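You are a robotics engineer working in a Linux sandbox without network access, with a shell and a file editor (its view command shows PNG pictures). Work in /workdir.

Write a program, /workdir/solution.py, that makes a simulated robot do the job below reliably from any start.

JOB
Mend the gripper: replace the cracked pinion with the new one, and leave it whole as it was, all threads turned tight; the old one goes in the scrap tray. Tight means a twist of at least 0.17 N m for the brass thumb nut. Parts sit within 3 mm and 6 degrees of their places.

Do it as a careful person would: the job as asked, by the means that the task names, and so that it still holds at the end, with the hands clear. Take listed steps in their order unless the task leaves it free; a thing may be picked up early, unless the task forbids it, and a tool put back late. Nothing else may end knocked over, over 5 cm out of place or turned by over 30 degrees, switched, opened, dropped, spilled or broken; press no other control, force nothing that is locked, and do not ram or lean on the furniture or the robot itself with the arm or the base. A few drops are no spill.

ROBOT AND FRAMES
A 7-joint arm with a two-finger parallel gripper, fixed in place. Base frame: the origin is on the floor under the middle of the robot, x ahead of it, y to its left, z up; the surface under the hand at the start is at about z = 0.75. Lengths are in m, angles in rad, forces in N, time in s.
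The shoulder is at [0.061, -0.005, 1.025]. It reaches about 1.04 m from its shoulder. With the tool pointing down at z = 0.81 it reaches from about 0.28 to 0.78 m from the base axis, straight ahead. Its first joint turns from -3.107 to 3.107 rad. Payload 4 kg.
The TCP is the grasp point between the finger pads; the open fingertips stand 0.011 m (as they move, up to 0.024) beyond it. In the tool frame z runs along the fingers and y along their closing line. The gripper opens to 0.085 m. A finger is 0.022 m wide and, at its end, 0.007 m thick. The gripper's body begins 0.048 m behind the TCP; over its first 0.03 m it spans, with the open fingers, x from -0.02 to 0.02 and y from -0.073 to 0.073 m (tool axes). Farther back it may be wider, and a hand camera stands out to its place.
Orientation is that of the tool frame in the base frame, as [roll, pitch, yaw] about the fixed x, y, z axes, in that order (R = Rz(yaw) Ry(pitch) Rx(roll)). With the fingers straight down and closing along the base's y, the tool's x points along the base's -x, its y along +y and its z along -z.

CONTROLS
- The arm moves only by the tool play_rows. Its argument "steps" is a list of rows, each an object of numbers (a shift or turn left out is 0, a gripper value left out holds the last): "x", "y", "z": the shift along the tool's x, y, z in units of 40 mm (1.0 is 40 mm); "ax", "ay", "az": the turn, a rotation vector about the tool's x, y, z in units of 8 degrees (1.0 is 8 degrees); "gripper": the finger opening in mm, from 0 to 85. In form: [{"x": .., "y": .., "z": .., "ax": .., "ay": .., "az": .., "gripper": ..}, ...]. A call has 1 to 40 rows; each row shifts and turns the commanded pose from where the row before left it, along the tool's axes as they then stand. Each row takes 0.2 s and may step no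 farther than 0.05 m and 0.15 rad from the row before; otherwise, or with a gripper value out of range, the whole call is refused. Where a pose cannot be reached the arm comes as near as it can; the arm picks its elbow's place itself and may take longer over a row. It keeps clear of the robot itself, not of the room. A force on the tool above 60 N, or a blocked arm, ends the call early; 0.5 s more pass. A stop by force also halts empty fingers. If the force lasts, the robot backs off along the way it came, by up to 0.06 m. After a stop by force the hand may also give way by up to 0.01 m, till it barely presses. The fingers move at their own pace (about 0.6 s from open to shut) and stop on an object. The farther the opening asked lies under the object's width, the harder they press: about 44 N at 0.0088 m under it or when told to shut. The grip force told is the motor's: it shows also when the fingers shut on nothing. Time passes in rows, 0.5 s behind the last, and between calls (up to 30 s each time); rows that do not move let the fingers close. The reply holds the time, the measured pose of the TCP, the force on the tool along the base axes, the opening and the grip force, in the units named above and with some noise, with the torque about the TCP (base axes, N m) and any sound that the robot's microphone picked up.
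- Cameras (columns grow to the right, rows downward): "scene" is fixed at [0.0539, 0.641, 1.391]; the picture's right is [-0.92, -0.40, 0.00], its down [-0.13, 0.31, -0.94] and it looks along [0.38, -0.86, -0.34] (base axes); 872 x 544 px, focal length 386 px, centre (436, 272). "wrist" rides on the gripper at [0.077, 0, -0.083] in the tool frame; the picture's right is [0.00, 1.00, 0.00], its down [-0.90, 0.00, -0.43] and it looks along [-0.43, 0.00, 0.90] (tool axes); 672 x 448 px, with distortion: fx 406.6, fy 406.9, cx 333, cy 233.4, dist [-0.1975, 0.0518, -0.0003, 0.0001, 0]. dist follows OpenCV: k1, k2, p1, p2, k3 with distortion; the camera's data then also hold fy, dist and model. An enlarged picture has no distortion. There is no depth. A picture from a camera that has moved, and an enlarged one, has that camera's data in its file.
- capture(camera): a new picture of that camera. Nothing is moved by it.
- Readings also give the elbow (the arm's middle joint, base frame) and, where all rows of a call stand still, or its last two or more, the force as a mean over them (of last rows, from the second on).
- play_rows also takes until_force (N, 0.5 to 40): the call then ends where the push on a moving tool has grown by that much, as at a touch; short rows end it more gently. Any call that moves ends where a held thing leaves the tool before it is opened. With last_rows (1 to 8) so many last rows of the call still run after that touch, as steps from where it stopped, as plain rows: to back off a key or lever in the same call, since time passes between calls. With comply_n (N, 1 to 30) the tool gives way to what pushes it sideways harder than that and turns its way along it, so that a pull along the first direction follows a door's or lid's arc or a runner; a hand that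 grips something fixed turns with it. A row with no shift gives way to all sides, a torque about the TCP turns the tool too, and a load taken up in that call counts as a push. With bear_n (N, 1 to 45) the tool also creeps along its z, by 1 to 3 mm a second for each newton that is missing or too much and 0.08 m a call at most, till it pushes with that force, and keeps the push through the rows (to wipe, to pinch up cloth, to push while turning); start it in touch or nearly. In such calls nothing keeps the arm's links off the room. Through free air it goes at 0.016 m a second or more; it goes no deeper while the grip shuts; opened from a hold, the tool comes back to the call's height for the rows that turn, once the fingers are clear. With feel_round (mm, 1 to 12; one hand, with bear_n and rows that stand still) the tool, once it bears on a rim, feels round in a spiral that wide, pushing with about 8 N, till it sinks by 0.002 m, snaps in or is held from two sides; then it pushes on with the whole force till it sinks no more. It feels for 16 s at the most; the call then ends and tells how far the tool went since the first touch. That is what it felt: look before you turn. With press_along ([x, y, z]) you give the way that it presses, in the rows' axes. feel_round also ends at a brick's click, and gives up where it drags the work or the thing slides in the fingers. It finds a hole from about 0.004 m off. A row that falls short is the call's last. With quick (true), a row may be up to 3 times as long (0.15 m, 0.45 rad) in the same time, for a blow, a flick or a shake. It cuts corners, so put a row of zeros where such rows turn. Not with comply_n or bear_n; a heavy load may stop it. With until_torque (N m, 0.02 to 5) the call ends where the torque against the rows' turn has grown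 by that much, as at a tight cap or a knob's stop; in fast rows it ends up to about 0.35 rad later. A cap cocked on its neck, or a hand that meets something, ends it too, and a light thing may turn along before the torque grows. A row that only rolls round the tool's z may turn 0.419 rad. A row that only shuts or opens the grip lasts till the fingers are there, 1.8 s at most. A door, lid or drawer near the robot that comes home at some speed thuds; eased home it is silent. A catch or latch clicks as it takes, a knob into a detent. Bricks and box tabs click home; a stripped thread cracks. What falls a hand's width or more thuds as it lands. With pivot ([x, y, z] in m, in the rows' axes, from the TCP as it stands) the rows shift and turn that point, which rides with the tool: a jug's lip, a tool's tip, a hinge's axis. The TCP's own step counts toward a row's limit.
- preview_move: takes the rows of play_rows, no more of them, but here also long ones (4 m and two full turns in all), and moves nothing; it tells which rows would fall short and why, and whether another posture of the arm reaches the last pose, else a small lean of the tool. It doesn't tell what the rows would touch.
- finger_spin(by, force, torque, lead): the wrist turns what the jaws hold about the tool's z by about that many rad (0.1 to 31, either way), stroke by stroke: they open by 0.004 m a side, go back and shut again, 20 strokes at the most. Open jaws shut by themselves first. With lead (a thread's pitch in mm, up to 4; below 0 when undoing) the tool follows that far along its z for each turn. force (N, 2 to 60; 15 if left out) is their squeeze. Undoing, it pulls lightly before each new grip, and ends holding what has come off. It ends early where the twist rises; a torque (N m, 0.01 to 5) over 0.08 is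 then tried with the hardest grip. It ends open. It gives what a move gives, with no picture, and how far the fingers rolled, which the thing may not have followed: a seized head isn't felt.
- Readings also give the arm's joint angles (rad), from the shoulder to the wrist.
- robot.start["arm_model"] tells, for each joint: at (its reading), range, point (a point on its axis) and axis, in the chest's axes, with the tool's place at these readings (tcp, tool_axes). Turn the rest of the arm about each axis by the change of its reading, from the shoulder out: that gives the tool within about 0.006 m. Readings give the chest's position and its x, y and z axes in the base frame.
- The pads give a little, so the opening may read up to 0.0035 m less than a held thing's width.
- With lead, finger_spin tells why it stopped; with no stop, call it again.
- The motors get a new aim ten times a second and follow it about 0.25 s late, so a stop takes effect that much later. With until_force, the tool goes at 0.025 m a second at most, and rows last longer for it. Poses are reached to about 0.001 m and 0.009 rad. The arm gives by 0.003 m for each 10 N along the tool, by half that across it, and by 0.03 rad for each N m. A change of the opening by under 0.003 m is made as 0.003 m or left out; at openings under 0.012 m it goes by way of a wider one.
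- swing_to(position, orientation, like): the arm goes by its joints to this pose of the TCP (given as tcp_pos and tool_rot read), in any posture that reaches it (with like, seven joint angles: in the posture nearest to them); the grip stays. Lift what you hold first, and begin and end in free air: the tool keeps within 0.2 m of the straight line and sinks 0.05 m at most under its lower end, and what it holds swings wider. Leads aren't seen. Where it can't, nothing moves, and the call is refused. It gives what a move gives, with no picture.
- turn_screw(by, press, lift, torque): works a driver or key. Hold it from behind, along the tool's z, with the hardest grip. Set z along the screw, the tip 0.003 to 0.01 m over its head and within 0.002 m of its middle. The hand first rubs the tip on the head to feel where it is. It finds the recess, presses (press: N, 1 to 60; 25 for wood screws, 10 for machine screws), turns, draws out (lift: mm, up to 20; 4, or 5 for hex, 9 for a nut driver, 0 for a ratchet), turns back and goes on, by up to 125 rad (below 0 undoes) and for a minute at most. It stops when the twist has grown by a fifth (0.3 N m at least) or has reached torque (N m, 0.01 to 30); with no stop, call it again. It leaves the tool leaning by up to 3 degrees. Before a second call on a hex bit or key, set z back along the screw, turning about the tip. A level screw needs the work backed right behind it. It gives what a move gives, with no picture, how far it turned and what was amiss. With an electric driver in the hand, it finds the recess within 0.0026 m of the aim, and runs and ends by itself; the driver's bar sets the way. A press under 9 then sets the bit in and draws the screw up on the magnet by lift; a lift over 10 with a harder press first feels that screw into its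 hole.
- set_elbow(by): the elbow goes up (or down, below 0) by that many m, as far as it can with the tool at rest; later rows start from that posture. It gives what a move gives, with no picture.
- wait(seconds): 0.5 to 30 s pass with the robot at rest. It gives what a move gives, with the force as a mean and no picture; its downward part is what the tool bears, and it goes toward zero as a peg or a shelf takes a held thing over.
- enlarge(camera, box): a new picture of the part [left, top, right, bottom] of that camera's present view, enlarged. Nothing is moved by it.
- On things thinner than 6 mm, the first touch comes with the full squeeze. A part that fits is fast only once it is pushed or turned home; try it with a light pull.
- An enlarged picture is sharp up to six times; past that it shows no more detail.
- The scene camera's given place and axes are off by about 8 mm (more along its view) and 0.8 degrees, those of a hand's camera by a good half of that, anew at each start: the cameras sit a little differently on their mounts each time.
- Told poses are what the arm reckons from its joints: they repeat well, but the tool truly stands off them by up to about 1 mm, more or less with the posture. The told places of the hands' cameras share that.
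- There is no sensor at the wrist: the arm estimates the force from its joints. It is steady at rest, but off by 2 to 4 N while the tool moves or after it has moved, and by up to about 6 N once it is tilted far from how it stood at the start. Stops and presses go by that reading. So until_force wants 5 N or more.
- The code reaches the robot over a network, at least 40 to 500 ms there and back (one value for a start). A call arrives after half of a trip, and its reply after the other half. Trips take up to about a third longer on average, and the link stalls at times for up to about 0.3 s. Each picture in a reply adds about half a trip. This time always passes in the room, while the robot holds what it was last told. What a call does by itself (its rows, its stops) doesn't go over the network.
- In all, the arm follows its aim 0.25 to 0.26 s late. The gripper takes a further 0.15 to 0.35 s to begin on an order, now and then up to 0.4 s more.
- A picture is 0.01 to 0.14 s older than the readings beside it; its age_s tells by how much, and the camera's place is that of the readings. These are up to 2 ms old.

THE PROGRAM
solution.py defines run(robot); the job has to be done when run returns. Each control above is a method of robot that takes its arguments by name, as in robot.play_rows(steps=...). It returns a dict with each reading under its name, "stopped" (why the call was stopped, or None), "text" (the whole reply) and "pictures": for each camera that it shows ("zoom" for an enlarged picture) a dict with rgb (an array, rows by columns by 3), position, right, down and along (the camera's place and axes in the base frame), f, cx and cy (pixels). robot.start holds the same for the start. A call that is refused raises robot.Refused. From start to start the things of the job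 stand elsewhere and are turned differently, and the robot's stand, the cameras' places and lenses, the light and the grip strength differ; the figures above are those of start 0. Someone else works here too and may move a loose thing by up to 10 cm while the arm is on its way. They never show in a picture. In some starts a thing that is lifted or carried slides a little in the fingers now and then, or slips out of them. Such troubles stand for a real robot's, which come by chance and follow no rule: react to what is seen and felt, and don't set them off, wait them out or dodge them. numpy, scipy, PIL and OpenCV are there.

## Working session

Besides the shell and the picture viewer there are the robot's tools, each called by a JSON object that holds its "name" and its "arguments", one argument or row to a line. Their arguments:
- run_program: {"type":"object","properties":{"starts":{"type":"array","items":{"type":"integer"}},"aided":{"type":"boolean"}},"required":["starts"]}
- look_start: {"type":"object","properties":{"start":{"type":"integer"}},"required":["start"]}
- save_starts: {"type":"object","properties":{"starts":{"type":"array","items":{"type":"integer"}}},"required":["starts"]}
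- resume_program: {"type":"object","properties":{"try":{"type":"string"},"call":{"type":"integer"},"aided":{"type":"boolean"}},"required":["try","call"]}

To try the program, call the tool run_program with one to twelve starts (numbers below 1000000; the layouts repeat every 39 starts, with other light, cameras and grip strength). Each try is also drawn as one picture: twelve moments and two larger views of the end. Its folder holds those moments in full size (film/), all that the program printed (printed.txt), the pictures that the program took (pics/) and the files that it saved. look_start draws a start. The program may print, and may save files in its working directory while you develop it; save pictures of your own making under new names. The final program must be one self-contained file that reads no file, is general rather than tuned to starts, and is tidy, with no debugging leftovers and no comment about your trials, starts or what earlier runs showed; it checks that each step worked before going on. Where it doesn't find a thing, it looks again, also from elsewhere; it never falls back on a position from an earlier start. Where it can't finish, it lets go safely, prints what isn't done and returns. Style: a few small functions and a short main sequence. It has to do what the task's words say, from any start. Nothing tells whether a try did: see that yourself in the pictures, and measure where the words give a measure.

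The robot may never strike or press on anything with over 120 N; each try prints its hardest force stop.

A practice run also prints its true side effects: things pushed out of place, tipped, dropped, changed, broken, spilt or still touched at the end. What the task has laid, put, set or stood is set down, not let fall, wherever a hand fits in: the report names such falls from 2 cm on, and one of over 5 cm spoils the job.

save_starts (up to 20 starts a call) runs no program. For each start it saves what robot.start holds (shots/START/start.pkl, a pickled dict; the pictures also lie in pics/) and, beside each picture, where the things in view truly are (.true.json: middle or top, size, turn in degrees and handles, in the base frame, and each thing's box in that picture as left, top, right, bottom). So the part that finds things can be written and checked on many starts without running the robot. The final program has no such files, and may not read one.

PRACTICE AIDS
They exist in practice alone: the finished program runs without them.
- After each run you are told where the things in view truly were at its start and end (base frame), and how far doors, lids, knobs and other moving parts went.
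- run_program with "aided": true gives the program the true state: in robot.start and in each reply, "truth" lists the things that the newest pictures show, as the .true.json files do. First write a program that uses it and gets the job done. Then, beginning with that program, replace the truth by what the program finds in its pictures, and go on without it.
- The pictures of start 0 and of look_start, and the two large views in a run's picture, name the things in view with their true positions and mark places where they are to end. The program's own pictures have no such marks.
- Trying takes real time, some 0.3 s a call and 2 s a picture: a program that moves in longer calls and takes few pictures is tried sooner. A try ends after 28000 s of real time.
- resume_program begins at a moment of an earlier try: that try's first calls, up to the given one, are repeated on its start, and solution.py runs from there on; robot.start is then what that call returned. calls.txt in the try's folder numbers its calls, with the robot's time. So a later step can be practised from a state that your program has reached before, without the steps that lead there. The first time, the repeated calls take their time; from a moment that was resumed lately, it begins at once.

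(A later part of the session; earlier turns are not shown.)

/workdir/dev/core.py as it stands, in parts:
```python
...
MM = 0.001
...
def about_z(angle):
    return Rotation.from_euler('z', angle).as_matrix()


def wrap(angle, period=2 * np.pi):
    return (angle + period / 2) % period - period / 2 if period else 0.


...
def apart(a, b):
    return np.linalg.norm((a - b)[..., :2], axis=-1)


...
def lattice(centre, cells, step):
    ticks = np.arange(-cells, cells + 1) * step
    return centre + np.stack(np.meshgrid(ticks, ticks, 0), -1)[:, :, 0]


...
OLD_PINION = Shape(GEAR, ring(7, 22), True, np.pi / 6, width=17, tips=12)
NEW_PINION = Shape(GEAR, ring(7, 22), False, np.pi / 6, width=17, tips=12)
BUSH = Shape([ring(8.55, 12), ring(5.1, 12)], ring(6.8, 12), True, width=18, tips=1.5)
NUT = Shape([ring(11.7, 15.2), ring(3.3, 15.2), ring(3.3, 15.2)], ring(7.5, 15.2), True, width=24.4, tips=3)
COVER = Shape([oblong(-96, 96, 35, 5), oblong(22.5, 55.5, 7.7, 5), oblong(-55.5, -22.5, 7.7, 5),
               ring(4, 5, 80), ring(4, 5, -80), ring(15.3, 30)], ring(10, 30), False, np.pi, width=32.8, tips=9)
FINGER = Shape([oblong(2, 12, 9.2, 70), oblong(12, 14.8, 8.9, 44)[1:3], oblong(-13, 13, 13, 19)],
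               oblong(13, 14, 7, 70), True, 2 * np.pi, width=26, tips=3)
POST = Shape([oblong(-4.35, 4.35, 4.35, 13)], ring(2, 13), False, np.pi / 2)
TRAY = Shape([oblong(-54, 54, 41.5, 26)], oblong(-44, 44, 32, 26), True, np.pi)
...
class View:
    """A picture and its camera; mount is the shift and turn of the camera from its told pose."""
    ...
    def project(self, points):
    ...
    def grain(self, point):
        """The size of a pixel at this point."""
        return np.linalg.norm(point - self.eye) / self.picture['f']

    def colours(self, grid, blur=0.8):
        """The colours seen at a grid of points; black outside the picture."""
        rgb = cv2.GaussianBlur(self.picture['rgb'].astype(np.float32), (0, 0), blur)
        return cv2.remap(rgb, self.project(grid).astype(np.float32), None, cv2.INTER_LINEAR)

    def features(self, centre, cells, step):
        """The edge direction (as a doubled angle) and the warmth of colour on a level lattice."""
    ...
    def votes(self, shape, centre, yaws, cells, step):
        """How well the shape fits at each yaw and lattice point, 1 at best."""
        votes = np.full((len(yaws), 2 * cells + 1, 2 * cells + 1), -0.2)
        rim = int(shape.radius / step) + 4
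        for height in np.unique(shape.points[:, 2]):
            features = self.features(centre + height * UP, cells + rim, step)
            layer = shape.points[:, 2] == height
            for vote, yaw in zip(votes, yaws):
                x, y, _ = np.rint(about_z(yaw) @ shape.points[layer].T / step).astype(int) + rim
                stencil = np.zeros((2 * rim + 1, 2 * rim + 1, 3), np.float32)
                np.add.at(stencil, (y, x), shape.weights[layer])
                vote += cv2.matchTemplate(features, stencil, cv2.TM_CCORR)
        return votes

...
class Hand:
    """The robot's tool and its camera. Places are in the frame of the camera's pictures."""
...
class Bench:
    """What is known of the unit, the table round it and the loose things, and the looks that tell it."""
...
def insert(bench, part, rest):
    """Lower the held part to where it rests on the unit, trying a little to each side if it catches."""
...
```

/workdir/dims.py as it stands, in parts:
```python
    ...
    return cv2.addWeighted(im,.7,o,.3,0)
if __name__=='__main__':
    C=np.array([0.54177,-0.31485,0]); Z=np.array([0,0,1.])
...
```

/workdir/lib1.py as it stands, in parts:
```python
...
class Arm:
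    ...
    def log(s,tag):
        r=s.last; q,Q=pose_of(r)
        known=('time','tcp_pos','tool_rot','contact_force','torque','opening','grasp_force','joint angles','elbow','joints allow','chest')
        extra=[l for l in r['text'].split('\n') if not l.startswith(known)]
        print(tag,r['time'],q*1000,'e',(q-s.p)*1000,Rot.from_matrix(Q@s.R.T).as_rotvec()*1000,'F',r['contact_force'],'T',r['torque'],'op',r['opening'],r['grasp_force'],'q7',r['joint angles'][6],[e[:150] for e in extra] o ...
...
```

View /tmp/a.png

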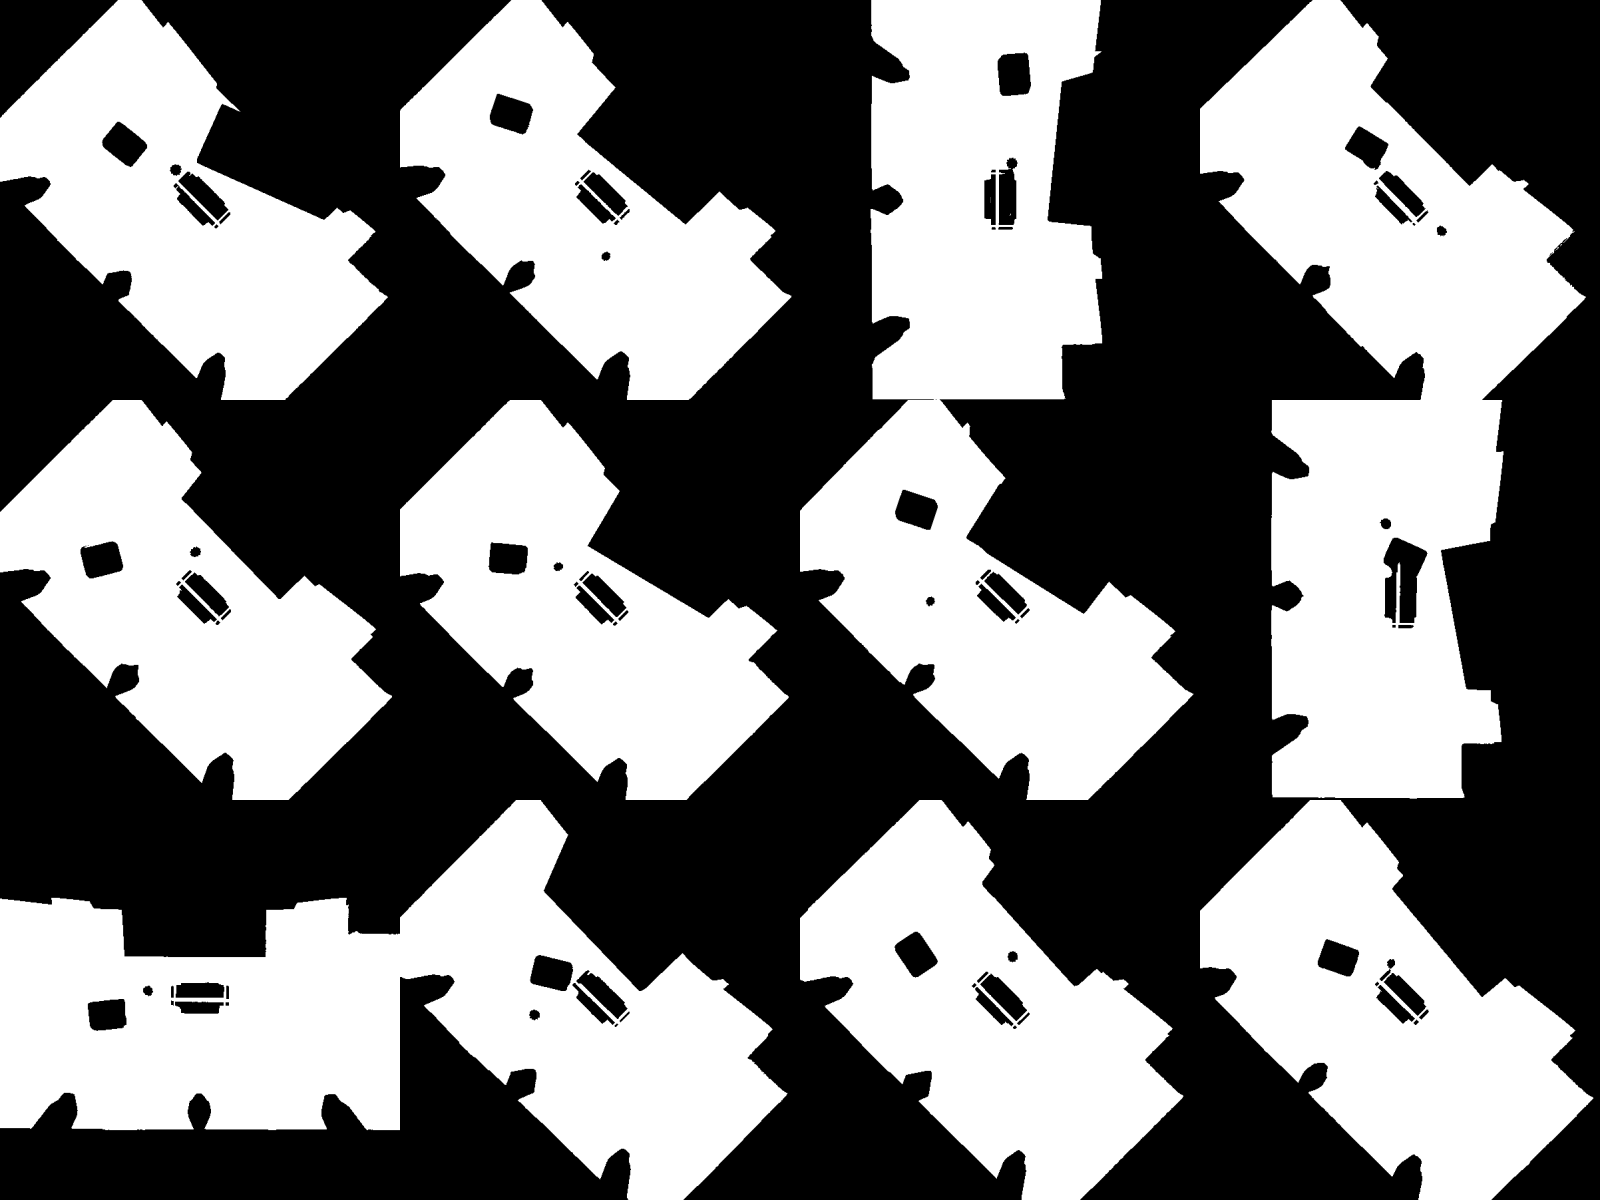

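```bash
cd /workdir && cat > dev/tail.py <<'E'


# ---- practice logging ----
import traceback as _tb, pickle as _pk, time as _time
np.set_printoptions(precision=1, suppress=True, linewidth=220)
_L = open('log.txt', 'w', buffering=1)
_S = dict(n=0, truth=[], pic=0, last={})
def _log(*a): print(*a, file=_L)
_NAMES = {id(OLD_PINION): 'cracked', id(NEW_PINION): 'new pin', id(BUSH): 'bush', id(NUT): 'nut', id(COVER): 'cover', id(FINGER): 'finger', id(POST): 'post', id(TRAY): 'tray'}
def _pos(t): return np.r_[t.get('centre', t.get('top'))[:2], t.get('foot_top_z', [0.75])[0]]
class _Proxy:
    def __init__(s, r): s._r = r; s.start = r.start; s.Refused = r.Refused
    def __getattr__(s, name):
        f = getattr(s._r, name)
        def call(**kw):
            r = f(**kw); _S['n'] += 1
            if name in ('capture', 'enlarge'):
                _S['truth'] = r.get('truth') or []; _S['pic'] += 1
                _log(_S['n'], name, 'pic', _S['pic'], kw.get('box', ''))
                for t in _S['truth']:
                    key = (t['name'], *np.round(_pos(t), 3), t['yaw'], t.get('tilt'))
                    if key not in _S['last'] and t['name'] != 'leaflet':
                        _S['last'][key] = 1; _log('      truth', t['name'], _pos(t) * 1000, t['yaw'], 'tilt', t.get('tilt'))
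            elif 'tcp_pos' in r:
                h = _S['hand']
                known = ('time', 'tcp_pos', 'tool_rot', 'contact_force', 'torque', 'opening', 'grasp_force', 'joint angles', 'elbow', 'joints allow', 'chest', 'mean force')
                extra = [l[:170] for l in r['text'].split('\n') if not l.startswith(known)]
                a = {k: (len(v) if 'gripper' not in v[0] else 'g%d' % v[0]['gripper']) if k == 'steps' else v for k, v in kw.items() if k not in ('position', 'orientation', 'like')}
                e = Rotation.from_matrix(Rotation.from_euler('xyz', r['tool_rot']).as_matrix() @ h.axes.T).as_rotvec() * 1000
                _log(_S['n'], name[:4], *a.values(), 't', r['time'], np.array(r['tcp_pos']) * 1000, 'e', (r['tcp_pos'] - h.aim) * 1000, e.round(), 'F', np.array(r['contact_force']), 'op', round(r['opening'] * 1000, 1), round(r['grasp_force']), 'q', np.array(r['joint angles'])[[2, 6]], extra or '')
            return r
        return call
_hi = Hand.__init__
def _hinit(s, robot): _hi(s, robot); _S['hand'] = s
Hand.__init__ = _hinit
_m = View.match
def _match(s, shape, place, yaw, span, *a, **k):
    p, y, q = _m(s, shape, place, yaw, span, *a, **k)
    name = _NAMES.get(id(shape), 'other'); T = [t for t in _S['truth'] if name in t['name']]; err = ''
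    if T:
        t = min(T, key=lambda t: apart(_pos(t), p))
        err = f"err {(p + _S['hand'].bias - _pos(t)) * 1000} {np.degrees(wrap(y - np.radians(t['yaw']), min(shape.period, np.pi))):.1f}"
    _log('   match', name, 'score %.2f' % q, p * 1000, '%.1f' % np.degrees(y), 'moved', (p - place)[:2] * 1000, 'span', round(span * 1000), 'grain %.2f' % (s.grain(p) * 1000), err)
    return p, y, q
View.match = _match
def _wrap(name):
    f = globals()[name]
    def g(*a, **k):
        _log('==', name, *[x.name for x in a if isinstance(x, Part)])
        try: return f(*a, **k)
        except Exception as e:
            _log('!!', name, type(e).__name__, e); raise
    globals()[name] = g
for _n in ('take_off', 'scrap', 'put_on', 'pick', 'park', 'insert'): _wrap(_n)
_c = Bench.calibrate
def _cal(s):
    ok = _c(s); _log('== calibrated', ok, 'mount', (s.hand.mount * 1000).round(2).tolist(), 'centre', (s.centre * 1000).round(2).tolist(), 'yaw %.2f' % np.degrees(s.yaw), 'bias', s.hand.bias * 1000); return ok
Bench.calibrate = _cal
_run = run
def run(robot):
    try: _run(_Proxy(robot))
    except Exception: _log(_tb.format_exc()); raise
E
cat dev/core.py dev/tail.py > solution.py
```

```text
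(no output)
```

{"name": "run_program", "arguments": {
  "starts": [0,15],
  "aided": true
}}

```text
start 0: the program ran to its end; ended at 101 s after 59 calls; force stops 0; side effects: none; picture: runs/013_start0/film.png
truly, at the start (base frame, m): new pinion middle [0.466, -0.409, 0.761], turned 53.0 degrees; gripper cover middle [0.541, -0.315, 0.834], turned -135.0 degrees; gripper finger middle [0.515, -0.341, 0.861], turned -135.0 degrees; brass thumb nut middle [0.598, -0.258, 0.832], turned -135.0 degrees; gripper finger middle [0.567, -0.289, 0.861], turned 45.0 degrees; brass thumb nut middle [0.484, -0.371, 0.832], turned -135.0 degrees; scrap tray top [0.312, -0.483, 0.754], turned -141.0 degrees
truly, at the end (base frame, m): new pinion middle [0.466, -0.409, 0.761], turned 53.0 degrees; gripper cover middle [0.541, -0.315, 0.834], turned -135.0 degrees; gripper finger middle [0.515, -0.341, 0.861], turned -135.0 degrees; brass thumb nut middle [0.598, -0.258, 0.832], turned -135.0 degrees; gripper finger middle [0.567, -0.289, 0.861], turned 45.0 degrees; brass thumb nut middle [0.484, -0.371, 0.832], turned -135.0 degrees; scrap tray top [0.312, -0.483, 0.754], turned -141.0 degrees; leaflet middle [0.76, -0.434, 0.883], turned -156.0 degrees
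The gripper is not mended: the scrap tray was not found.

start 15: the program ran to its end; ended at 85 s after 52 calls; force stops 0; side effects: none; picture: runs/013_start15/film.png
truly, at the start (base frame, m): new pinion middle [0.74, 0.101, 0.761], turned 5.0 degrees; gripper cover middle [0.705, 0.21, 0.834], turned -90.0 degrees; gripper finger middle [0.705, 0.173, 0.861], turned -90.0 degrees; brass thumb nut middle [0.705, 0.29, 0.832], turned -90.0 degrees; gripper finger middle [0.705, 0.247, 0.861], turned 90.0 degrees; brass thumb nut middle [0.705, 0.13, 0.832], turned -90.0 degrees; scrap tray top [0.745, -0.161, 0.754], turned -95.0 degrees
truly, at the end (base frame, m): new pinion middle [0.74, 0.101, 0.761], turned 5.0 degrees; gripper cover middle [0.705, 0.21, 0.834], turned -90.0 degrees; gripper finger middle [0.705, 0.173, 0.861], turned -90.0 degrees; brass thumb nut middle [0.705, 0.29, 0.832], turned -90.0 degrees; gripper finger middle [0.705, 0.247, 0.861], turned 90.0 degrees; brass thumb nut middle [0.705, 0.13, 0.832], turned -90.0 degrees; scrap tray top [0.745, -0.161, 0.754], turned -95.0 degrees
The gripper is not mended: the scrap tray was not found.
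```

```bash
cd /workdir; grep -v truth runs/013_start0/log.txt | cut -c1-200; grep "match\|calib" runs/013_start15/log.txt; ls runs/013_start0/pics
```

```text
1 swin t 8.6 [ 495.1 -114.7 1170.5] e [ 47.5 -12.6  74.7] [-645.   82. 2817.] F [1.2 1.1 1. ] op 85.1 0 q [0.1 0. ] 
2 play 8 t 11.0 [ 511.6 -249.1 1101.4] e [-0.5  0.1 -0.6] [ 3.  9. -3.] F [0.9 0.4 0.7] op 85.1 0 q [0.3 0.1] 
3 capture pic 1 
4 play 4 t 12.5 [ 512.4 -292.4 1042.1] e [-0.5 -0.1  0.1] [ 0.  1. -4.] F [ 0.4 -0.2  2. ] op 85.1 0 q [0.3 0.1] 
5 capture pic 2 
6 enlarge pic 3 [377.0, 216.0, 489.0, 291.0]
   match nut score 0.82 [ 486.4 -367.3  824. ] 0.0 moved [0.5 0. ] span 15 grain 0.14 err [2.  3.4 0.4] 0.0
7 enlarge pic 4 [175.0, 173.0, 287.0, 248.0]
   match nut score 0.81 [ 596.4 -256.5  824. ] 0.0 moved [-2.5 -2.9] span 15 grain 0.14 err [-2.   1.4  0.4] 0.0
8 play g40 t 14.4 [ 512.3 -292.3 1040.8] e [-0.6  0.  -1.2] [ 0.  1. -3.] F [1.2 1.6 1.9] op 40.3 0 q [0.3 0.1] 
9 play 15 t 18.0 [ 483.4 -368.4  939.3] e [-1.3  0.3 -1.1] [1. 7. 2.] F [0.8 0.7 2.5] op 40.3 0 q [-0.   1.5] 
10 enlarge pic 5 [256.0, 161.0, 415.0, 267.0]
   match nut score 0.86 [ 482.5 -371.4  824. ] 0.0 moved [-2.6 -2.8] span 15 grain 0.13 err [-2.3 -0.4 -0.3] 0.0
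11 play 4 10 t 21.2 [ 482.1 -371.   884.3] e [-2.5  0.5 -0.4] [0. 5. 0.] F [ 0.7 -1.1  1.8] op 40.3 0 q [-0.   1.5] 
12 enlarge pic 6 [257.0, 221.0, 410.0, 323.0]
   match nut score 0.87 [ 485.4 -371.7  824. ] 0.0 moved [-0.  -0.2] span 8 grain 0.10 err [ 0.6 -0.4 -0.1] 0.0
13 play 4 t 22.8 [ 482.4 -370.8  937.9] e [-2.2  0.7  0. ] [-1.  3.  0.] F [-0.5 -0.2 -0.4] op 40.3 0 q [-0.   1.5] 
14 play 30 t 29.4 [ 483.  -370.9  940. ] e [-1.4  0.2  0.1] [ 3.  5. -2.] F [-0.1  1.1  1.3] op 40.3 0 q [ 0.7 -1.3] 
15 enlarge pic 7 [269.0, 181.0, 385.0, 258.0]
   match nut score 0.88 [ 485.2 -371.5  824. ] 0.0 moved [-0.  -0.2] span 8 grain 0.09 err [ 0.5 -0.5 -0.2] 0.0
16 play 4 10 t 32.6 [ 482.2 -371.3  884.9] e [-2.3  0.1  0.1] [3. 5. 1.] F [-0.3  0.2  1.4] op 40.3 0 q [ 0.7 -1.2] 
17 enlarge pic 8 [249.0, 227.0, 400.0, 328.0]
   match nut score 0.89 [ 484.9 -371.2  824. ] 0.0 moved [-0.2  0.2] span 8 grain 0.10 err [ 0.  -0.2 -0.3] 0.0
18 play 4 t 34.1 [ 482.6 -371.5  939. ] e [-1.9 -0.1  1.3] [1. 4. 1.] F [0.5 0.3 0.5] op 40.3 0 q [ 0.7 -1.3] 
19 play 8 t 36.3 [ 595.5 -259.2  939.2] e [-1.8 -1.1 -0.5] [-1.  6.  2.] F [-0.7 -1.4  0.3] op 40.3 0 q [ 0.7 -1.6] 
20 enlarge pic 9 [270.0, 183.0, 387.0, 261.0]
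   match nut score 0.90 [ 598.3 -258.3  824. ] 0.0 moved [ 0.1 -0.1] span 8 grain 0.09 err [-1.1 -0.9  0.3] 0.0
21 play 4 10 t 39.5 [ 594.6 -259.8  884.8] e [-2.3 -0.9 -0.5] [3. 5. 3.] F [0.1 0.3 2.2] op 40.3 0 q [ 0.7 -1.5] 
22 enlarge pic 10 [251.0, 229.0, 403.0, 331.0]
   match nut score 0.87 [ 598.2 -258.1  824. ] 0.0 moved [-0.1  0.2] span 8 grain 0.10 err [-1.  -0.6  0.1] 0.0
23 play 4 t 41.1 [ 594.8 -259.3  938. ] e [-2.1 -0.4 -0.1] [1. 4. 3.] F [-0.6  0.2 -0.2] op 40.3 0 q [ 0.7 -1.6] 
24 play 30 t 47.7 [ 595.4 -260.4  941. ] e [-1.6 -1.7  0.9] [-1.  9. -1.] F [-0.3  0.7  1. ] op 40.3 0 q [0.  1.2] 
25 enlarge pic 11 [271.0, 174.0, 388.0, 252.0]
   match nut score 0.88 [ 598.4 -258.1  824. ] 0.0 moved [0.2 0.1] span 8 grain 0.10 err [-0.7 -0.2 -0.2] 0.0
26 play 4 10 t 50.9 [ 595.2 -259.3  884.7] e [-2.  -0.9 -0.1] [-0. 10. -2.] F [-1.  -0.6  1.9] op 40.3 0 q [0.  1.2] 
27 enlarge pic 12 [254.0, 219.0, 408.0, 321.0]
   match nut score 0.90 [ 598.2 -258.1  824. ] 0.0 moved [-0.   0.1] span 8 grain 0.10 err [-0.8 -0.  -0.2] 0.0
== calibrated True mount [0.9, -1.66, -7.22, 0.1, 4.14, 3.46] centre [541.66, -314.75, 750.0] yaw 45.02 bias [-1.   0.1 -0.2]
28 play g85 t 52.7 [ 595.2 -259.4  885.4] e [-2.  -1.   0.6] [-0. 10. -2.] F [-0.9 -0.5  2. ] op 84.8 0 q [0.  1.2] 
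29 play 4 t 54.1 [ 595.1 -259.1  939.2] e [-2.1 -0.7  1.4] [-1.  9. -2.] F [0.4 0.  0. ] op 84.8 0 q [0.  1.2] 
30 play 15 t 57.7 [ 539.9 -324.5 1042.5] e [-1.  -0.4  0.7] [1. 3. 3.] F [ 1.1  1.4 -0.6] op 84.8 0 q [0.3 0.2] 
31 capture pic 13 
32 play 11 t 60.7 [ 373.3 -492.3 1043.4] e [-1.  -1.2  1.6] [4. 9. 3.] F [ 1.3 -0.3  1.8] op 84.8 0 q [0.5 0.2] 
33 capture pic 14 
34 play 11 t 63.6 [ 207.5 -320.9 1044.8] e [-1.2 -1.3  2.9] [-3.  5.  7.] F [ 0.5 -1.   2.3] op 84.8 0 q [ 0.5 -0.2] 
35 capture pic 15 
36 play 11 t 66.6 [ 368.3 -158.4 1043.8] e [-0.5 -0.2  1.7] [-4.  9.  4.] F [ 0.4 -1.4  1.2] op 84.8 0 q [ 0.2 -0.1] 
37 capture pic 16 
38 play 11 t 69.7 [ 541.6    2.7 1042.1] e [-0.9 -0.5 -0. ] [-3.  6.  1.] F [-0.5  1.   0. ] op 84.8 0 q [-0.  0.] 
39 capture pic 17 
40 play 11 t 72.8 [ 712.1 -158.7 1041. ] e [-1.1 -0.9 -0.8] [ 0.  7. -0.] F [ 1.1 -0.9  0.6] op 84.8 0 q [0.1 0.1] 
41 capture pic 18 
42 play g85 t 73.7 [ 712.  -158.7 1041.1] e [-1.2 -0.9 -0.7] [-0.  5.  1.] F [ 0.9 -0.9  0.7] op 84.8 0 q [0.1 0.1] 
43 play 11 t 76.5 [ 511.  -297.3 1042.7] e [-1.7 -1.2  0.7] [4. 9. 2.] F [1.6 1.1 0.2] op 84.8 0 q [0.2 0.1] 
44 capture pic 19 
   match tray score 0.13 [ 330.  -461.1  750. ] 2.5 moved [-211.7 -146.3] span 200 grain 1.18 err [16.8 21.9 -0.1] -36.5
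45 play 3 t 78.2 [ 540.2 -325.7 1042.2] e [-0.5 -1.5  0.3] [2. 9. 1.] F [-0.3  1.8 -0.2] op 84.8 0 q [0.2 0.1] 
46 capture pic 20 
   match tray score -0.18 [ 407.9 -438.1  750. ] 61.9 moved [-162.1  -95. ] span 200 grain 1.10 err [95.4 44.9  0.2] 22.9
47 play 11 t 81.4 [ 373.8 -492.5 1043.4] e [-0.7 -1.1  1.2] [-1.  6.  3.] F [1.3 0.6 0.5] op 84.8 0 q [0.4 0.2] 
48 capture pic 21 
   match tray score 0.21 [ 314.  -483.7  750. ] 35.4 moved [-79.2  36.2] span 200 grain 1.03 err [ 1.4 -0.8  0.2] -3.6
49 enlarge pic 22 [262.0, 234.0, 494.0, 388.0]
   match tray score 0.19 [ 313.8 -483.5  750. ] 35.7 moved [-0.2  0.2] span 5 grain 0.38 err [ 1.1 -0.7  0.1] -3.3
50 play 11 t 86.3 [ 207.4 -321.3 1044.9] e [-1.1 -1.4  2.8] [-2.  8.  2.] F [ 1.5 -1.4  1. ] op 84.8 0 q [ 0.4 -0.2] 
51 capture pic 23 
   match tray score 0.20 [ 313.7 -482.2  750. ] 34.1 moved [  90.2 -132. ] span 200 grain 1.08 err [0.8 0.9 0.2] -4.9
52 enlarge pic 24 [192.0, 4.0, 412.0, 151.0]
   match tray score 0.18 [ 313.1 -482.   750. ] 35.7 moved [-0.6  0.2] span 5 grain 0.41 err [0.1 1.2 0.2] -3.3
53 play 11 t 91.1 [ 368.5 -158.3 1043.3] e [-0.6 -0.5  1.1] [-5. 11. -3.] F [ 0.8 -1.1  1.6] op 84.8 0 q [ 0.1 -0. ] 
54 capture pic 25 
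   match tray score -0.15 [ 188.6 -185.6  750. ] -6.3 moved [-211.6  -12.3] span 200 grain 1.13 err [-124.2  297.3   -0.1] -45.3
55 play 11 t 95.1 [ 542.     1.3 1042.6] e [-0.4 -1.9  0.7] [-1.  2. -4.] F [-0.6  0.2  0.9] op 84.8 0 q [-0.1 -0. ] 
56 capture pic 26 
   match tray score -0.20 [410.6 103.1 750. ] -22.7 moved [-166.3   99.6] span 200 grain 1.11 err [ 98.  586.4   0.3] -61.7
57 play 11 t 99.1 [ 712.4 -158.5 1041.1] e [-0.8 -0.6 -1.2] [ 1. 11.  7.] F [ 0.1  0.2 -0.7] op 84.8 0 q [-0.  0.] 
58 capture pic 27 
   match tray score -0.22 [ 671.7 -349.2  750. ] -32.8 moved [ -75. -183.] span 200 grain 1.11 err [359.2 133.8   0.1] -71.8
59 play 2 t 100.6 [ 710.8 -159.2 1049.6] e [-1.6 -0.7 -0.5] [ 1. 11.  7.] F [ 0.4 -0.6  0. ] op 84.8 0 q [-0.  0.] 
   match nut score 0.85 [706.4 130.6 824. ] 0.0 moved [2.7 1.9] span 15 grain 0.14 err [1.  0.8 0.8] 0.0
   match nut score 0.80 [706.3 288.1 824. ] 0.0 moved [ 1.3 -2.3] span 15 grain 0.15 err [ 1.  -1.7  0.5] 0.0
   match nut score 0.73 [706.5 131.6 824. ] 0.0 moved [0.2 2.2] span 15 grain 0.13 err [ 0.4  1.7 -0.2] 0.0
   match nut score 0.84 [704.5 131.1 824. ] 0.0 moved [-0.4  0.4] span 8 grain 0.10 err [-1.3  1.1 -0.5] 0.0
   match nut score 0.84 [705.3 130.9 824. ] 0.0 moved [-0.6  0.2] span 8 grain 0.09 err [-0.7  0.7  0.5] 0.0
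   match nut score 0.85 [705.4 130.9 824. ] 0.0 moved [-0.2  0.1] span 8 grain 0.10 err [-0.5  0.5 -0. ] 0.0
   match nut score 0.86 [705.2 291.1 824. ] 0.0 moved [-0.3  0.3] span 8 grain 0.09 err [-0.8  0.5  0.2] 0.0
   match nut score 0.88 [705.4 290.8 824. ] 0.0 moved [ 0.1 -0.1] span 8 grain 0.10 err [-0.4  0.6 -0.4] 0.0
== calibrated True mount [0.41, 1.73, -4.96, 3.71, -6.16, -2.45] centre [705.42, 210.86, 750.0] yaw 90.09 bias [-0.7 -0.2 -0.4]
   match tray score -0.13 [750.3 218.8 750. ] 84.6 moved [44.9  8. ] span 200 grain 1.01 err [  4.9 380.3  -0. ] -0.4
   match tray score -0.10 [947.8  47.9 750. ] 88.4 moved [ 202.4 -163. ] span 200 grain 1.19 err [202.1 208.9  -0.2] 3.4
   match tray score 0.18 [ 737.7 -157.1  750. ] 3.8 moved [  -8.1 -118. ] span 200 grain 1.04 err [-7.8  4.  -0.1] -81.2
   match tray score 0.15 [ 733.7 -159.2  750. ] -4.4 moved [-4.  -2.1] span 5 grain 0.39 err [-11.6   2.   -1.2] -89.4
   match tray score -0.16 [708.7 145.4 750. ] -65.7 moved [202.9 184.9] span 200 grain 1.21 err [-37.2 306.1   0.1] 29.3
   match tray score -0.17 [708.6  99.6 750. ] -63.2 moved [ 203.2 -111. ] span 200 grain 1.15 err [-37.  260.4   0.1] 31.8
   match tray score -0.16 [711.9 283.7 750. ] 64.4 moved [ 206.9 -176.9] span 200 grain 1.20 err [-34.1 444.5  -0.4] -20.6
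   match tray score -0.03 [713.7 254.1 750. ] 0.0 moved [ -31.4 -206.8] span 200 grain 1.12 err [-32.2 415.3   0.1] -85.0
000_scene.json
000_scene.png
000_wrist.json
000_wrist.png
004_wrist.json
004_wrist.png
006_wrist.json
006_wrist.png
007_zoom.json
007_zoom.png
008_zoom.json
008_zoom.png
012_zoom.json
012_zoom.png
015_zoom.json
015_zoom.png
019_zoom.json
019_zoom.png
021_zoom.json
021_zoom.png
025_zoom.json
025_zoom.png
027_zoom.json
027_zoom.png
031_zoom.json
031_zoom.png
033_zoom.json
033_zoom.png
038_wrist.json
038_wrist.png
041_wrist.json
041_wrist.png
044_wrist.json
044_wrist.png
046_wrist.json
046_wrist.png
049_wrist.json
049_wrist.png
051_wrist.json
051_wrist.png
055_wrist.json
055_wrist.png
057_wrist.json
057_wrist.png
059_wrist.json
059_wrist.png
060_zoom.json
060_zoom.png
063_wrist.json
063_wrist.png
064_zoom.json
064_zoom.png
067_wrist.json
067_wrist.png
069_wrist.json
069_wrist.png
072_wrist.json
072_wrist.png
```

```bash
cd /workdir && cat runs/013_start0/pics/060_zoom.json | head -c 700; echo; cat runs/013_start0/pics/059_wrist.json | head -c 700; cat > dev/util.py <<'E'
import sys,glob,pickle,time,json,re,os; sys.path.insert(0,'/workdir/dev')
from core import *
np.set_printoptions(precision=1,suppress=True,linewidth=200)
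def picfile(run,k):
    return sorted([f for f in glob.glob(f'/workdir/runs/{run}/pics/*.png') if '/000_' not in f],key=lambda f:int(os.path.basename(f).split('_')[0]))[k-1]
def mount(run):
    return np.array(eval(re.findall(r'mount (\[.*?\])',open(f'/workdir/runs/{run}/log.txt').read())[-1]))*MM
def load(run,k):
    f=picfile(run,k); j=json.load(open(f[:-3]+'json')); j['rgb']=cv2.imread(f)[...,::-1].copy()
    for key in('position','right','down','along'): j[key]=np.array(j[key])
    return View(j,mount(run))
def overlay(v,shape,p,yaw,txt,size=420,zoom=0.65):
    P=shape.points[::4]@about_z(yaw).T+p
    px=v.project(P); c=(px.min(0)+px.max(0))/2; h=(px.max(0)-px.min(0)).max()*zoom; k=size/2/h
    im=cv2.warpAffine((255*(v.picture['rgb'][...,::-1]/255)**0.7).astype(np.uint8),np.array([[k,0,size/2-k*c[0]],[0,k,size/2-k*c[1]]]),(size,size),flags=cv2.INTER_CUBIC)
    for q in (px-c)*k+size/2: cv2.circle(im,(int(q[0]*16),int(q[1]*16)),8,(0,255,0),-1,cv2.LINE_8,4)
    im=im[::-1,::-1].copy()
    cv2.putText(im,txt,(3,14),0,0.45,(0,255,255),1); return im
def sheet(ims,cols,out='/tmp/a.png'):
    ims=list(ims)
    while len(ims)%cols: ims.append(ims[0]*0)
    cv2.imwrite(out,np.vstack([np.hstack(ims[i:i+cols]) for i in range(0,len(ims),cols)]))
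if __name__=='__main__':
    # util.py cols scale run:k,k,k ...
    ims=[]; sc=float(sys.argv[2])
    for a in sys.argv[3:]:
        run,ks=a.split(':')
        for k in ks.split(','):
            im=cv2.resize(cv2.imread(picfile(run,int(k)))[::-1,::-1],(int(672*sc),int(448*sc)),interpolation=cv2.INTER_AREA)
            cv2.putText(im,f'{run}:{k}',(3,14),0,0.45,(0,255,255),1); ims.append(im)
    sheet(ims,int(sys.argv[1]))
E
cd dev; python3 - <<'E'
from util import *
ims=[]
for k in (22,24):
    v=load('013_start0',k); g=lattice(np.zeros(3),350,0.2*MM)@about_z(np.radians(39)).T+[0.3125,-0.483,0.776]
    im=v.colours(g)[...,::-1].astype(np.uint8).copy()
    for x in range(-60,61,10): cv2.putText(im,'|%d'%x,(350+x*5,350),0,0.35,(0,255,255)); cv2.putText(im,'_%d'%x,(350,350+x*5),0,0.35,(0,255,255))
    ims.append(im)
sheet(ims,2)
E
```

```text
{"position": [0.3937, -0.5203, 1.1512], "right": [-0.8401, -0.5425, 0.0087], "down": [-0.5425, 0.8401, 0.002], "along": [-0.0084, -0.003, -1.0], "f": 1110.2, "cx": 202.1, "cy": -1.8, "age_s": 0.021}
{"position": [0.3936, -0.5206, 1.1511], "right": [-0.8402, -0.5422, 0.0081], "down": [-0.5422, 0.8403, 0.0029], "along": [-0.0084, -0.0019, -1.0], "f": 406.6, "cx": 333.0, "cy": 233.4, "fy": 406.9, "dist": [-0.1975, 0.0518, -0.0003, 0.0001, 0], "model": "radial", "age_s": 0.038}
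```

View /tmp/a.png

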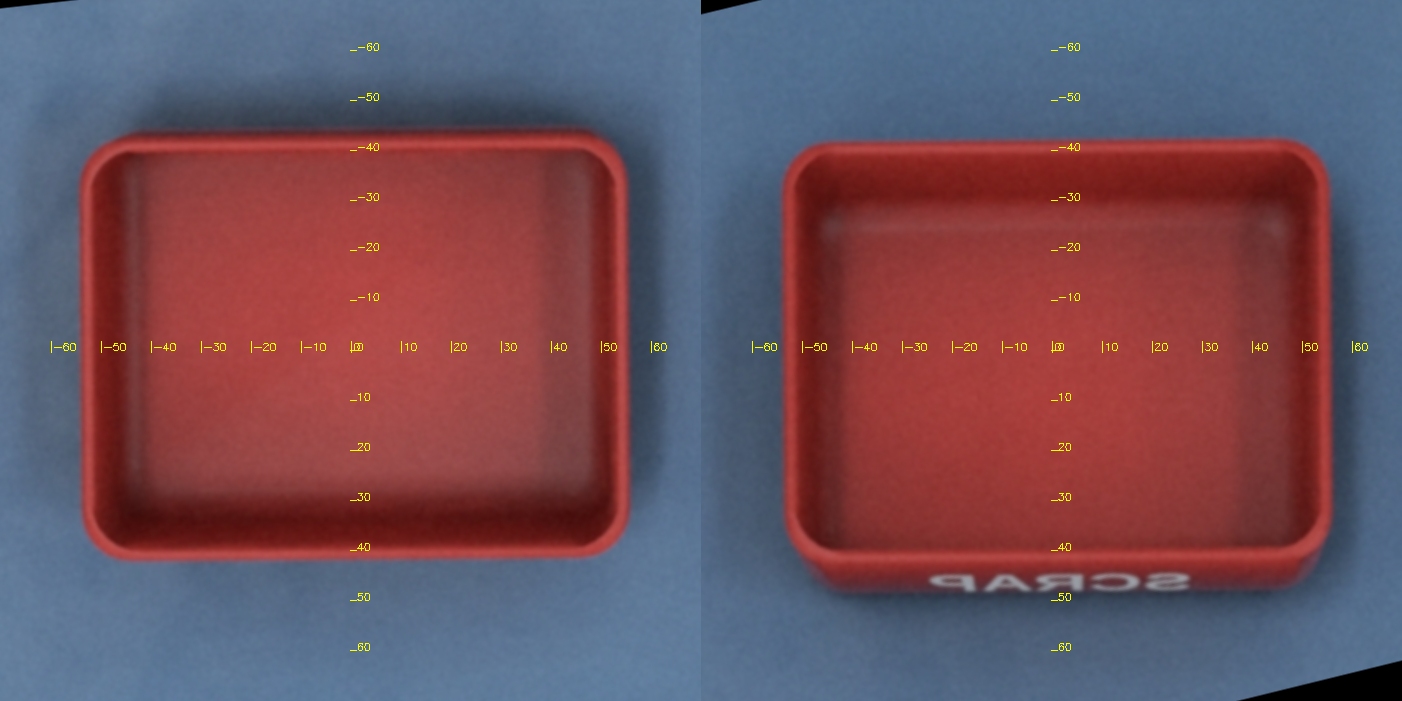

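```bash
cd /workdir/dev; python3 - <<'E'
from util import *
np.set_printoptions(precision=2)
v=load('013_start0',21); c=np.array([0.313,-0.483,0.75])
ims=[]
for step in (3*MM,1*MM,0.4*MM):
    print(v.votes(TRAY,c,np.radians(np.arange(27,52,2.)),6,step).max((1,2)))
    f=v.features(c+0.026*UP,int(0.08/step),step); ims.append(cv2.resize((f*127+128).astype(np.uint8),(500,500),interpolation=0))
sheet(ims,3)
E
```

```text
[0.18 0.19 0.19 0.19 0.19 0.19 0.17 0.15 0.13 0.11 0.1  0.08 0.06]
[0.17 0.17 0.18 0.2  0.21 0.2  0.17 0.15 0.12 0.1  0.08 0.07 0.06]
[0.13 0.13 0.15 0.18 0.19 0.18 0.16 0.13 0.1  0.08 0.06 0.06 0.05]
```

View /tmp/a.png

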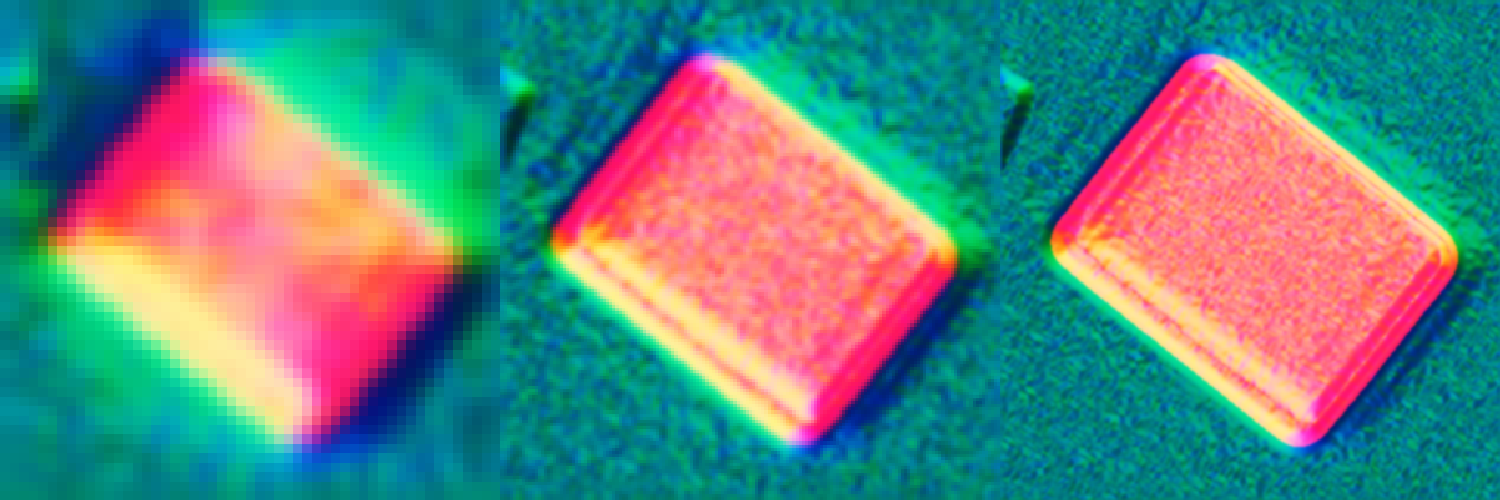

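```bash
cd /workdir && sed -i 's/np.add.at(stencil, (y, x), shape.weights\[layer\])/np.add.at(stencil, (y, x), shape.weights[layer] @ about_z(2 * yaw).T)/' dev/core.py && python3 dev/t4.py | cut -c1-100 | head -12; cat dev/core.py dev/tail.py > solution.py
```

```text
start0 -0.15 -0.14 +0.30 +0.37 -0.15 (0.4s) --0.06 -0.11 -0.66 +0.79 +0.74 (0.3s) [149, 147] [30, 63
start13 +0.43 +0.44 +0.41 -0.13 -0.14 (0.4s) --0.06 -0.08 -0.04 +0.80 --0.13 (0.3s) [165, 163] [33, 
start15 -0.15 -0.13 +0.21 +0.41 -0.14 (0.4s) -0.04 -0.07 -0.07 +0.79 -0.26 (0.2s) [156, 149] [33, 63
start16 +0.37 +0.49 +0.41 -0.13 -0.13 (0.4s) --0.03 --0.03 +0.77 +0.79 ?0.42 (0.2s) [160, 162] [37, 
start20 -0.13 -0.12 +0.41 +0.42 -0.14 (0.4s) --0.04 --0.01 -0.03 +0.80 +0.77 (0.2s) [163, 157] [33, 
start3 -0.13 -0.14 +0.41 +0.47 +0.41 (0.4s) --0.04 -0.13 -0.04 +0.80 +0.77 (0.2s) [168, 162] [39, 37
start30 -0.13 -0.12 -0.13 +0.40 +0.44 (0.4s) --0.11 -0.05 -0.06 +0.78 --0.01 (0.3s) [172, 161] [48, 
start32 -0.15 -0.14 -0.15 +0.44 +0.36 (0.4s) --0.10 -0.04 +0.48 +0.63 +0.49 (0.2s) [163, 157] [67, 3
start38 -0.13 -0.13 +0.34 +0.43 -0.13 (0.4s) --0.12 -0.14 -0.08 +0.81 +0.77 (0.3s) [158, 164] [32, 3
start5 -0.15 -0.15 +0.36 +0.28 +0.40 (0.4s) --0.06 -0.15 +0.50 +0.79 +0.78 (0.3s) [154, 149] [29, 69
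start6 -0.15 -0.14 +0.40 +0.36 -0.15 (0.4s) --0.04 -0.13 -0.04 +0.77 +0.77 (0.3s) [140, 136] [29, 63
start9 -0.13 -0.14 +0.39 +0.41 -0.13 (0.4s) --0.07 --0.02 +0.79 +0.81 +0.78 (0.3s) [163, 161] [36, 5
```

{"name": "run_program", "arguments": {
  "starts": [0,15,32,9],
  "aided": true
}}

```text
start 0: the program ran to its end; ended at 975 s after 340 calls; force stops 0; side effects: none; picture: runs/014_start0/film.png
truly, at the start (base frame, m): new pinion middle [0.466, -0.409, 0.761], turned 53.0 degrees; gripper cover middle [0.541, -0.315, 0.834], turned -135.0 degrees; gripper finger middle [0.515, -0.341, 0.861], turned -135.0 degrees; brass thumb nut middle [0.598, -0.258, 0.832], turned -135.0 degrees; gripper finger middle [0.567, -0.289, 0.861], turned 45.0 degrees; brass thumb nut middle [0.484, -0.371, 0.832], turned -135.0 degrees; scrap tray top [0.312, -0.483, 0.754], turned -141.0 degrees
truly, at the end (base frame, m): jaw rack middle [0.529, -0.315, 0.823], turned -135.0 degrees; jaw rack middle [0.553, -0.315, 0.823], turned 45.0 degrees; new pinion middle [0.466, -0.409, 0.761], turned 53.0 degrees; brass bush middle [0.683, -0.176, 0.756], turned -135.0 degrees; gripper cover middle [0.411, -0.124, 0.765], turned -135.0 degrees; gripper finger middle [0.401, -0.285, 0.785], turned -133.0 degrees; brass thumb nut middle [0.601, -0.134, 0.757], turned -135.0 degrees; gripper finger middle [0.511, -0.174, 0.785], turned 46.0 degrees; brass thumb nut middle [0.461, -0.515, 0.757], turned -136.0 degrees; cracked pinion middle [0.541, -0.315, 0.82], turned -135.0 degrees; scrap tray top [0.312, -0.483, 0.754], turned -141.0 degrees; leaflet middle [0.76, -0.434, 0.883], turned -156.0 degrees; scrap tray middle [0.312, -0.483, 0.763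], turned -141.0 degrees
Trying again: the cracked pinion was not gripped.
Trying again: the cracked pinion was not gripped.
Trying again: the cracked pinion was not gripped.
Trying again: the cracked pinion was not gripped.
Trying again: the cracked pinion was not gripped.
Trying again: the cracked pinion was not gripped.
The gripper is not mended: it went wrong too often with the cracked pinion.

start 15: the program crashed; ended at 2000 s after 412 calls; force stops 0; side effects: none; picture: runs/014_start15/film.png
truly, at the start (base frame, m): new pinion middle [0.74, 0.101, 0.761], turned 5.0 degrees; gripper cover middle [0.705, 0.21, 0.834], turned -90.0 degrees; gripper finger middle [0.705, 0.173, 0.861], turned -90.0 degrees; brass thumb nut middle [0.705, 0.29, 0.832], turned -90.0 degrees; gripper finger middle [0.705, 0.247, 0.861], turned 90.0 degrees; brass thumb nut middle [0.705, 0.13, 0.832], turned -90.0 degrees; scrap tray top [0.745, -0.161, 0.754], turned -95.0 degrees
truly, at the end (base frame, m): jaw rack middle [0.695, 0.202, 0.823], turned -90.0 degrees; jaw rack middle [0.714, 0.219, 0.823], turned 90.0 degrees; new pinion middle [0.74, 0.101, 0.761], turned 5.0 degrees; brass bush middle [0.705, 0.009, 0.756], turned -90.0 degrees; gripper cover middle [0.504, 0.4, 0.765], turned -90.0 degrees; gripper finger middle [0.584, 0.17, 0.785], turned -90.0 degrees; brass thumb nut middle [0.625, 0.36, 0.757], turned 93.0 degrees; gripper finger middle [0.585, 0.261, 0.785], turned 89.0 degrees; brass thumb nut middle [0.626, 0.06, 0.757], turned 125.0 degrees; cracked pinion middle [0.705, 0.21, 0.82], turned -90.0 degrees; scrap tray top [0.745, -0.161, 0.754], turned -95.0 degrees; leaflet middle [0.965, 0.075, 0.883], turned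 -84.0 degrees; scrap tray middle [0.745, -0.161, 0.763], turned -95.0 degrees
Trying again: the thumb nut did not come off.
Trying again: the thumb nut did not come off.
Trying again: the cracked pinion was not gripped.
Trying again: the cracked pinion was not gripped.
Trying again: the cracked pinion was not gripped.
Trying again: the arm was held up.
Trying again: the arm was held up.
Trying again: the arm was held up.
The gripper is not mended: it went wrong too often with the cracked pinion.
Traceback (most recent call last):
  File "solution.py", line 851, in run
    try: _run(_Proxy(robot))
         ~~~~^^^^^^^^^^^^^^^
  File "solution.py", line 790, in run
    bench.hand.move(level(bench.hand.place, TABLE + 0.3))
    ~~~~~~~~~~~~~~~^^^^^^^^^^^^^^^^^^^^^^^^^^^^^^^^^^^^^^
  File "solution.py", line 297, in move
    raise Mishap('the arm was held up')
<run_path>.Mishap: the arm was held up

start 32: the program ran to its end; ended at 1492 s after 253 calls; force stops 0; side effects: none; picture: runs/014_start32/film.png
truly, at the start (base frame, m): new pinion middle [0.659, -0.111, 0.761], turned -15.0 degrees; gripper cover middle [0.705, 0.11, 0.834], turned -90.0 degrees; gripper finger middle [0.705, 0.073, 0.861], turned -90.0 degrees; brass thumb nut middle [0.705, 0.19, 0.832], turned -90.0 degrees; gripper finger middle [0.705, 0.147, 0.861], turned 90.0 degrees; brass thumb nut middle [0.705, 0.03, 0.832], turned -90.0 degrees; scrap tray top [0.717, -0.011, 0.754], turned -156.0 degrees; scrap tray middle [0.717, -0.011, 0.763], turned -156.0 degrees
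truly, at the end (base frame, m): jaw rack middle [0.696, 0.102, 0.823], turned -90.0 degrees; jaw rack middle [0.714, 0.119, 0.823], turned 90.0 degrees; new pinion middle [0.659, -0.111, 0.761], turned -15.0 degrees; gripper cover middle [0.705, 0.11, 0.834], turned -90.0 degrees; gripper finger middle [0.586, 0.072, 0.785], turned -90.0 degrees; brass thumb nut middle [0.625, 0.259, 0.757], turned 132.0 degrees; gripper finger middle [0.586, 0.16, 0.785], turned 90.0 degrees; brass thumb nut middle [0.724, 0.05, 0.837], turned -156.0 degrees; scrap tray top [0.717, -0.011, 0.754], turned -156.0 degrees; leaflet middle [0.959, 0.157, 0.883], turned -101.0 degrees
Trying again: the thumb nut did not come off.
Trying again: the thumb nut did not come off.
Trying again: the arm was held up.
Trying again: the arm was held up.
The gripper is not mended: the thumb nut was not found.

start 9: the program ran to its end; ended at 247 s after 142 calls; force stops 0; side effects: none; picture: runs/014_start9/film.png
truly, at the start (base frame, m): new pinion middle [0.618, -0.456, 0.761], turned -135.0 degrees; gripper cover middle [0.647, -0.35, 0.834], turned -135.0 degrees; gripper finger middle [0.621, -0.376, 0.861], turned -135.0 degrees; brass thumb nut middle [0.704, -0.293, 0.832], turned -135.0 degrees; gripper finger middle [0.673, -0.324, 0.861], turned 45.0 degrees; brass thumb nut middle [0.59, -0.407, 0.832], turned -135.0 degrees; scrap tray top [0.464, -0.471, 0.754], turned 19.0 degrees
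truly, at the end (base frame, m): new pinion middle [0.618, -0.456, 0.761], turned -135.0 degrees; gripper cover middle [0.647, -0.35, 0.834], turned -135.0 degrees; gripper finger middle [0.621, -0.376, 0.861], turned -135.0 degrees; brass thumb nut middle [0.704, -0.293, 0.832], turned -135.0 degrees; gripper finger middle [0.673, -0.324, 0.861], turned 45.0 degrees; brass thumb nut middle [0.59, -0.407, 0.832], turned -135.0 degrees; scrap tray top [0.464, -0.471, 0.754], turned 19.0 degrees; scrap tray middle [0.464, -0.471, 0.763], turned 19.0 degrees; leaflet middle [0.829, -0.578, 0.883], turned -130.0 degrees
Trying again: the finger was not gripped.
Trying again: the finger was not gripped.
Trying again: the finger was not gripped.
Trying again: the finger was not gripped.
Trying again: the finger was not gripped.
Trying again: the finger was not gripped.
The gripper is not mended: it went wrong too often with the finger.
```

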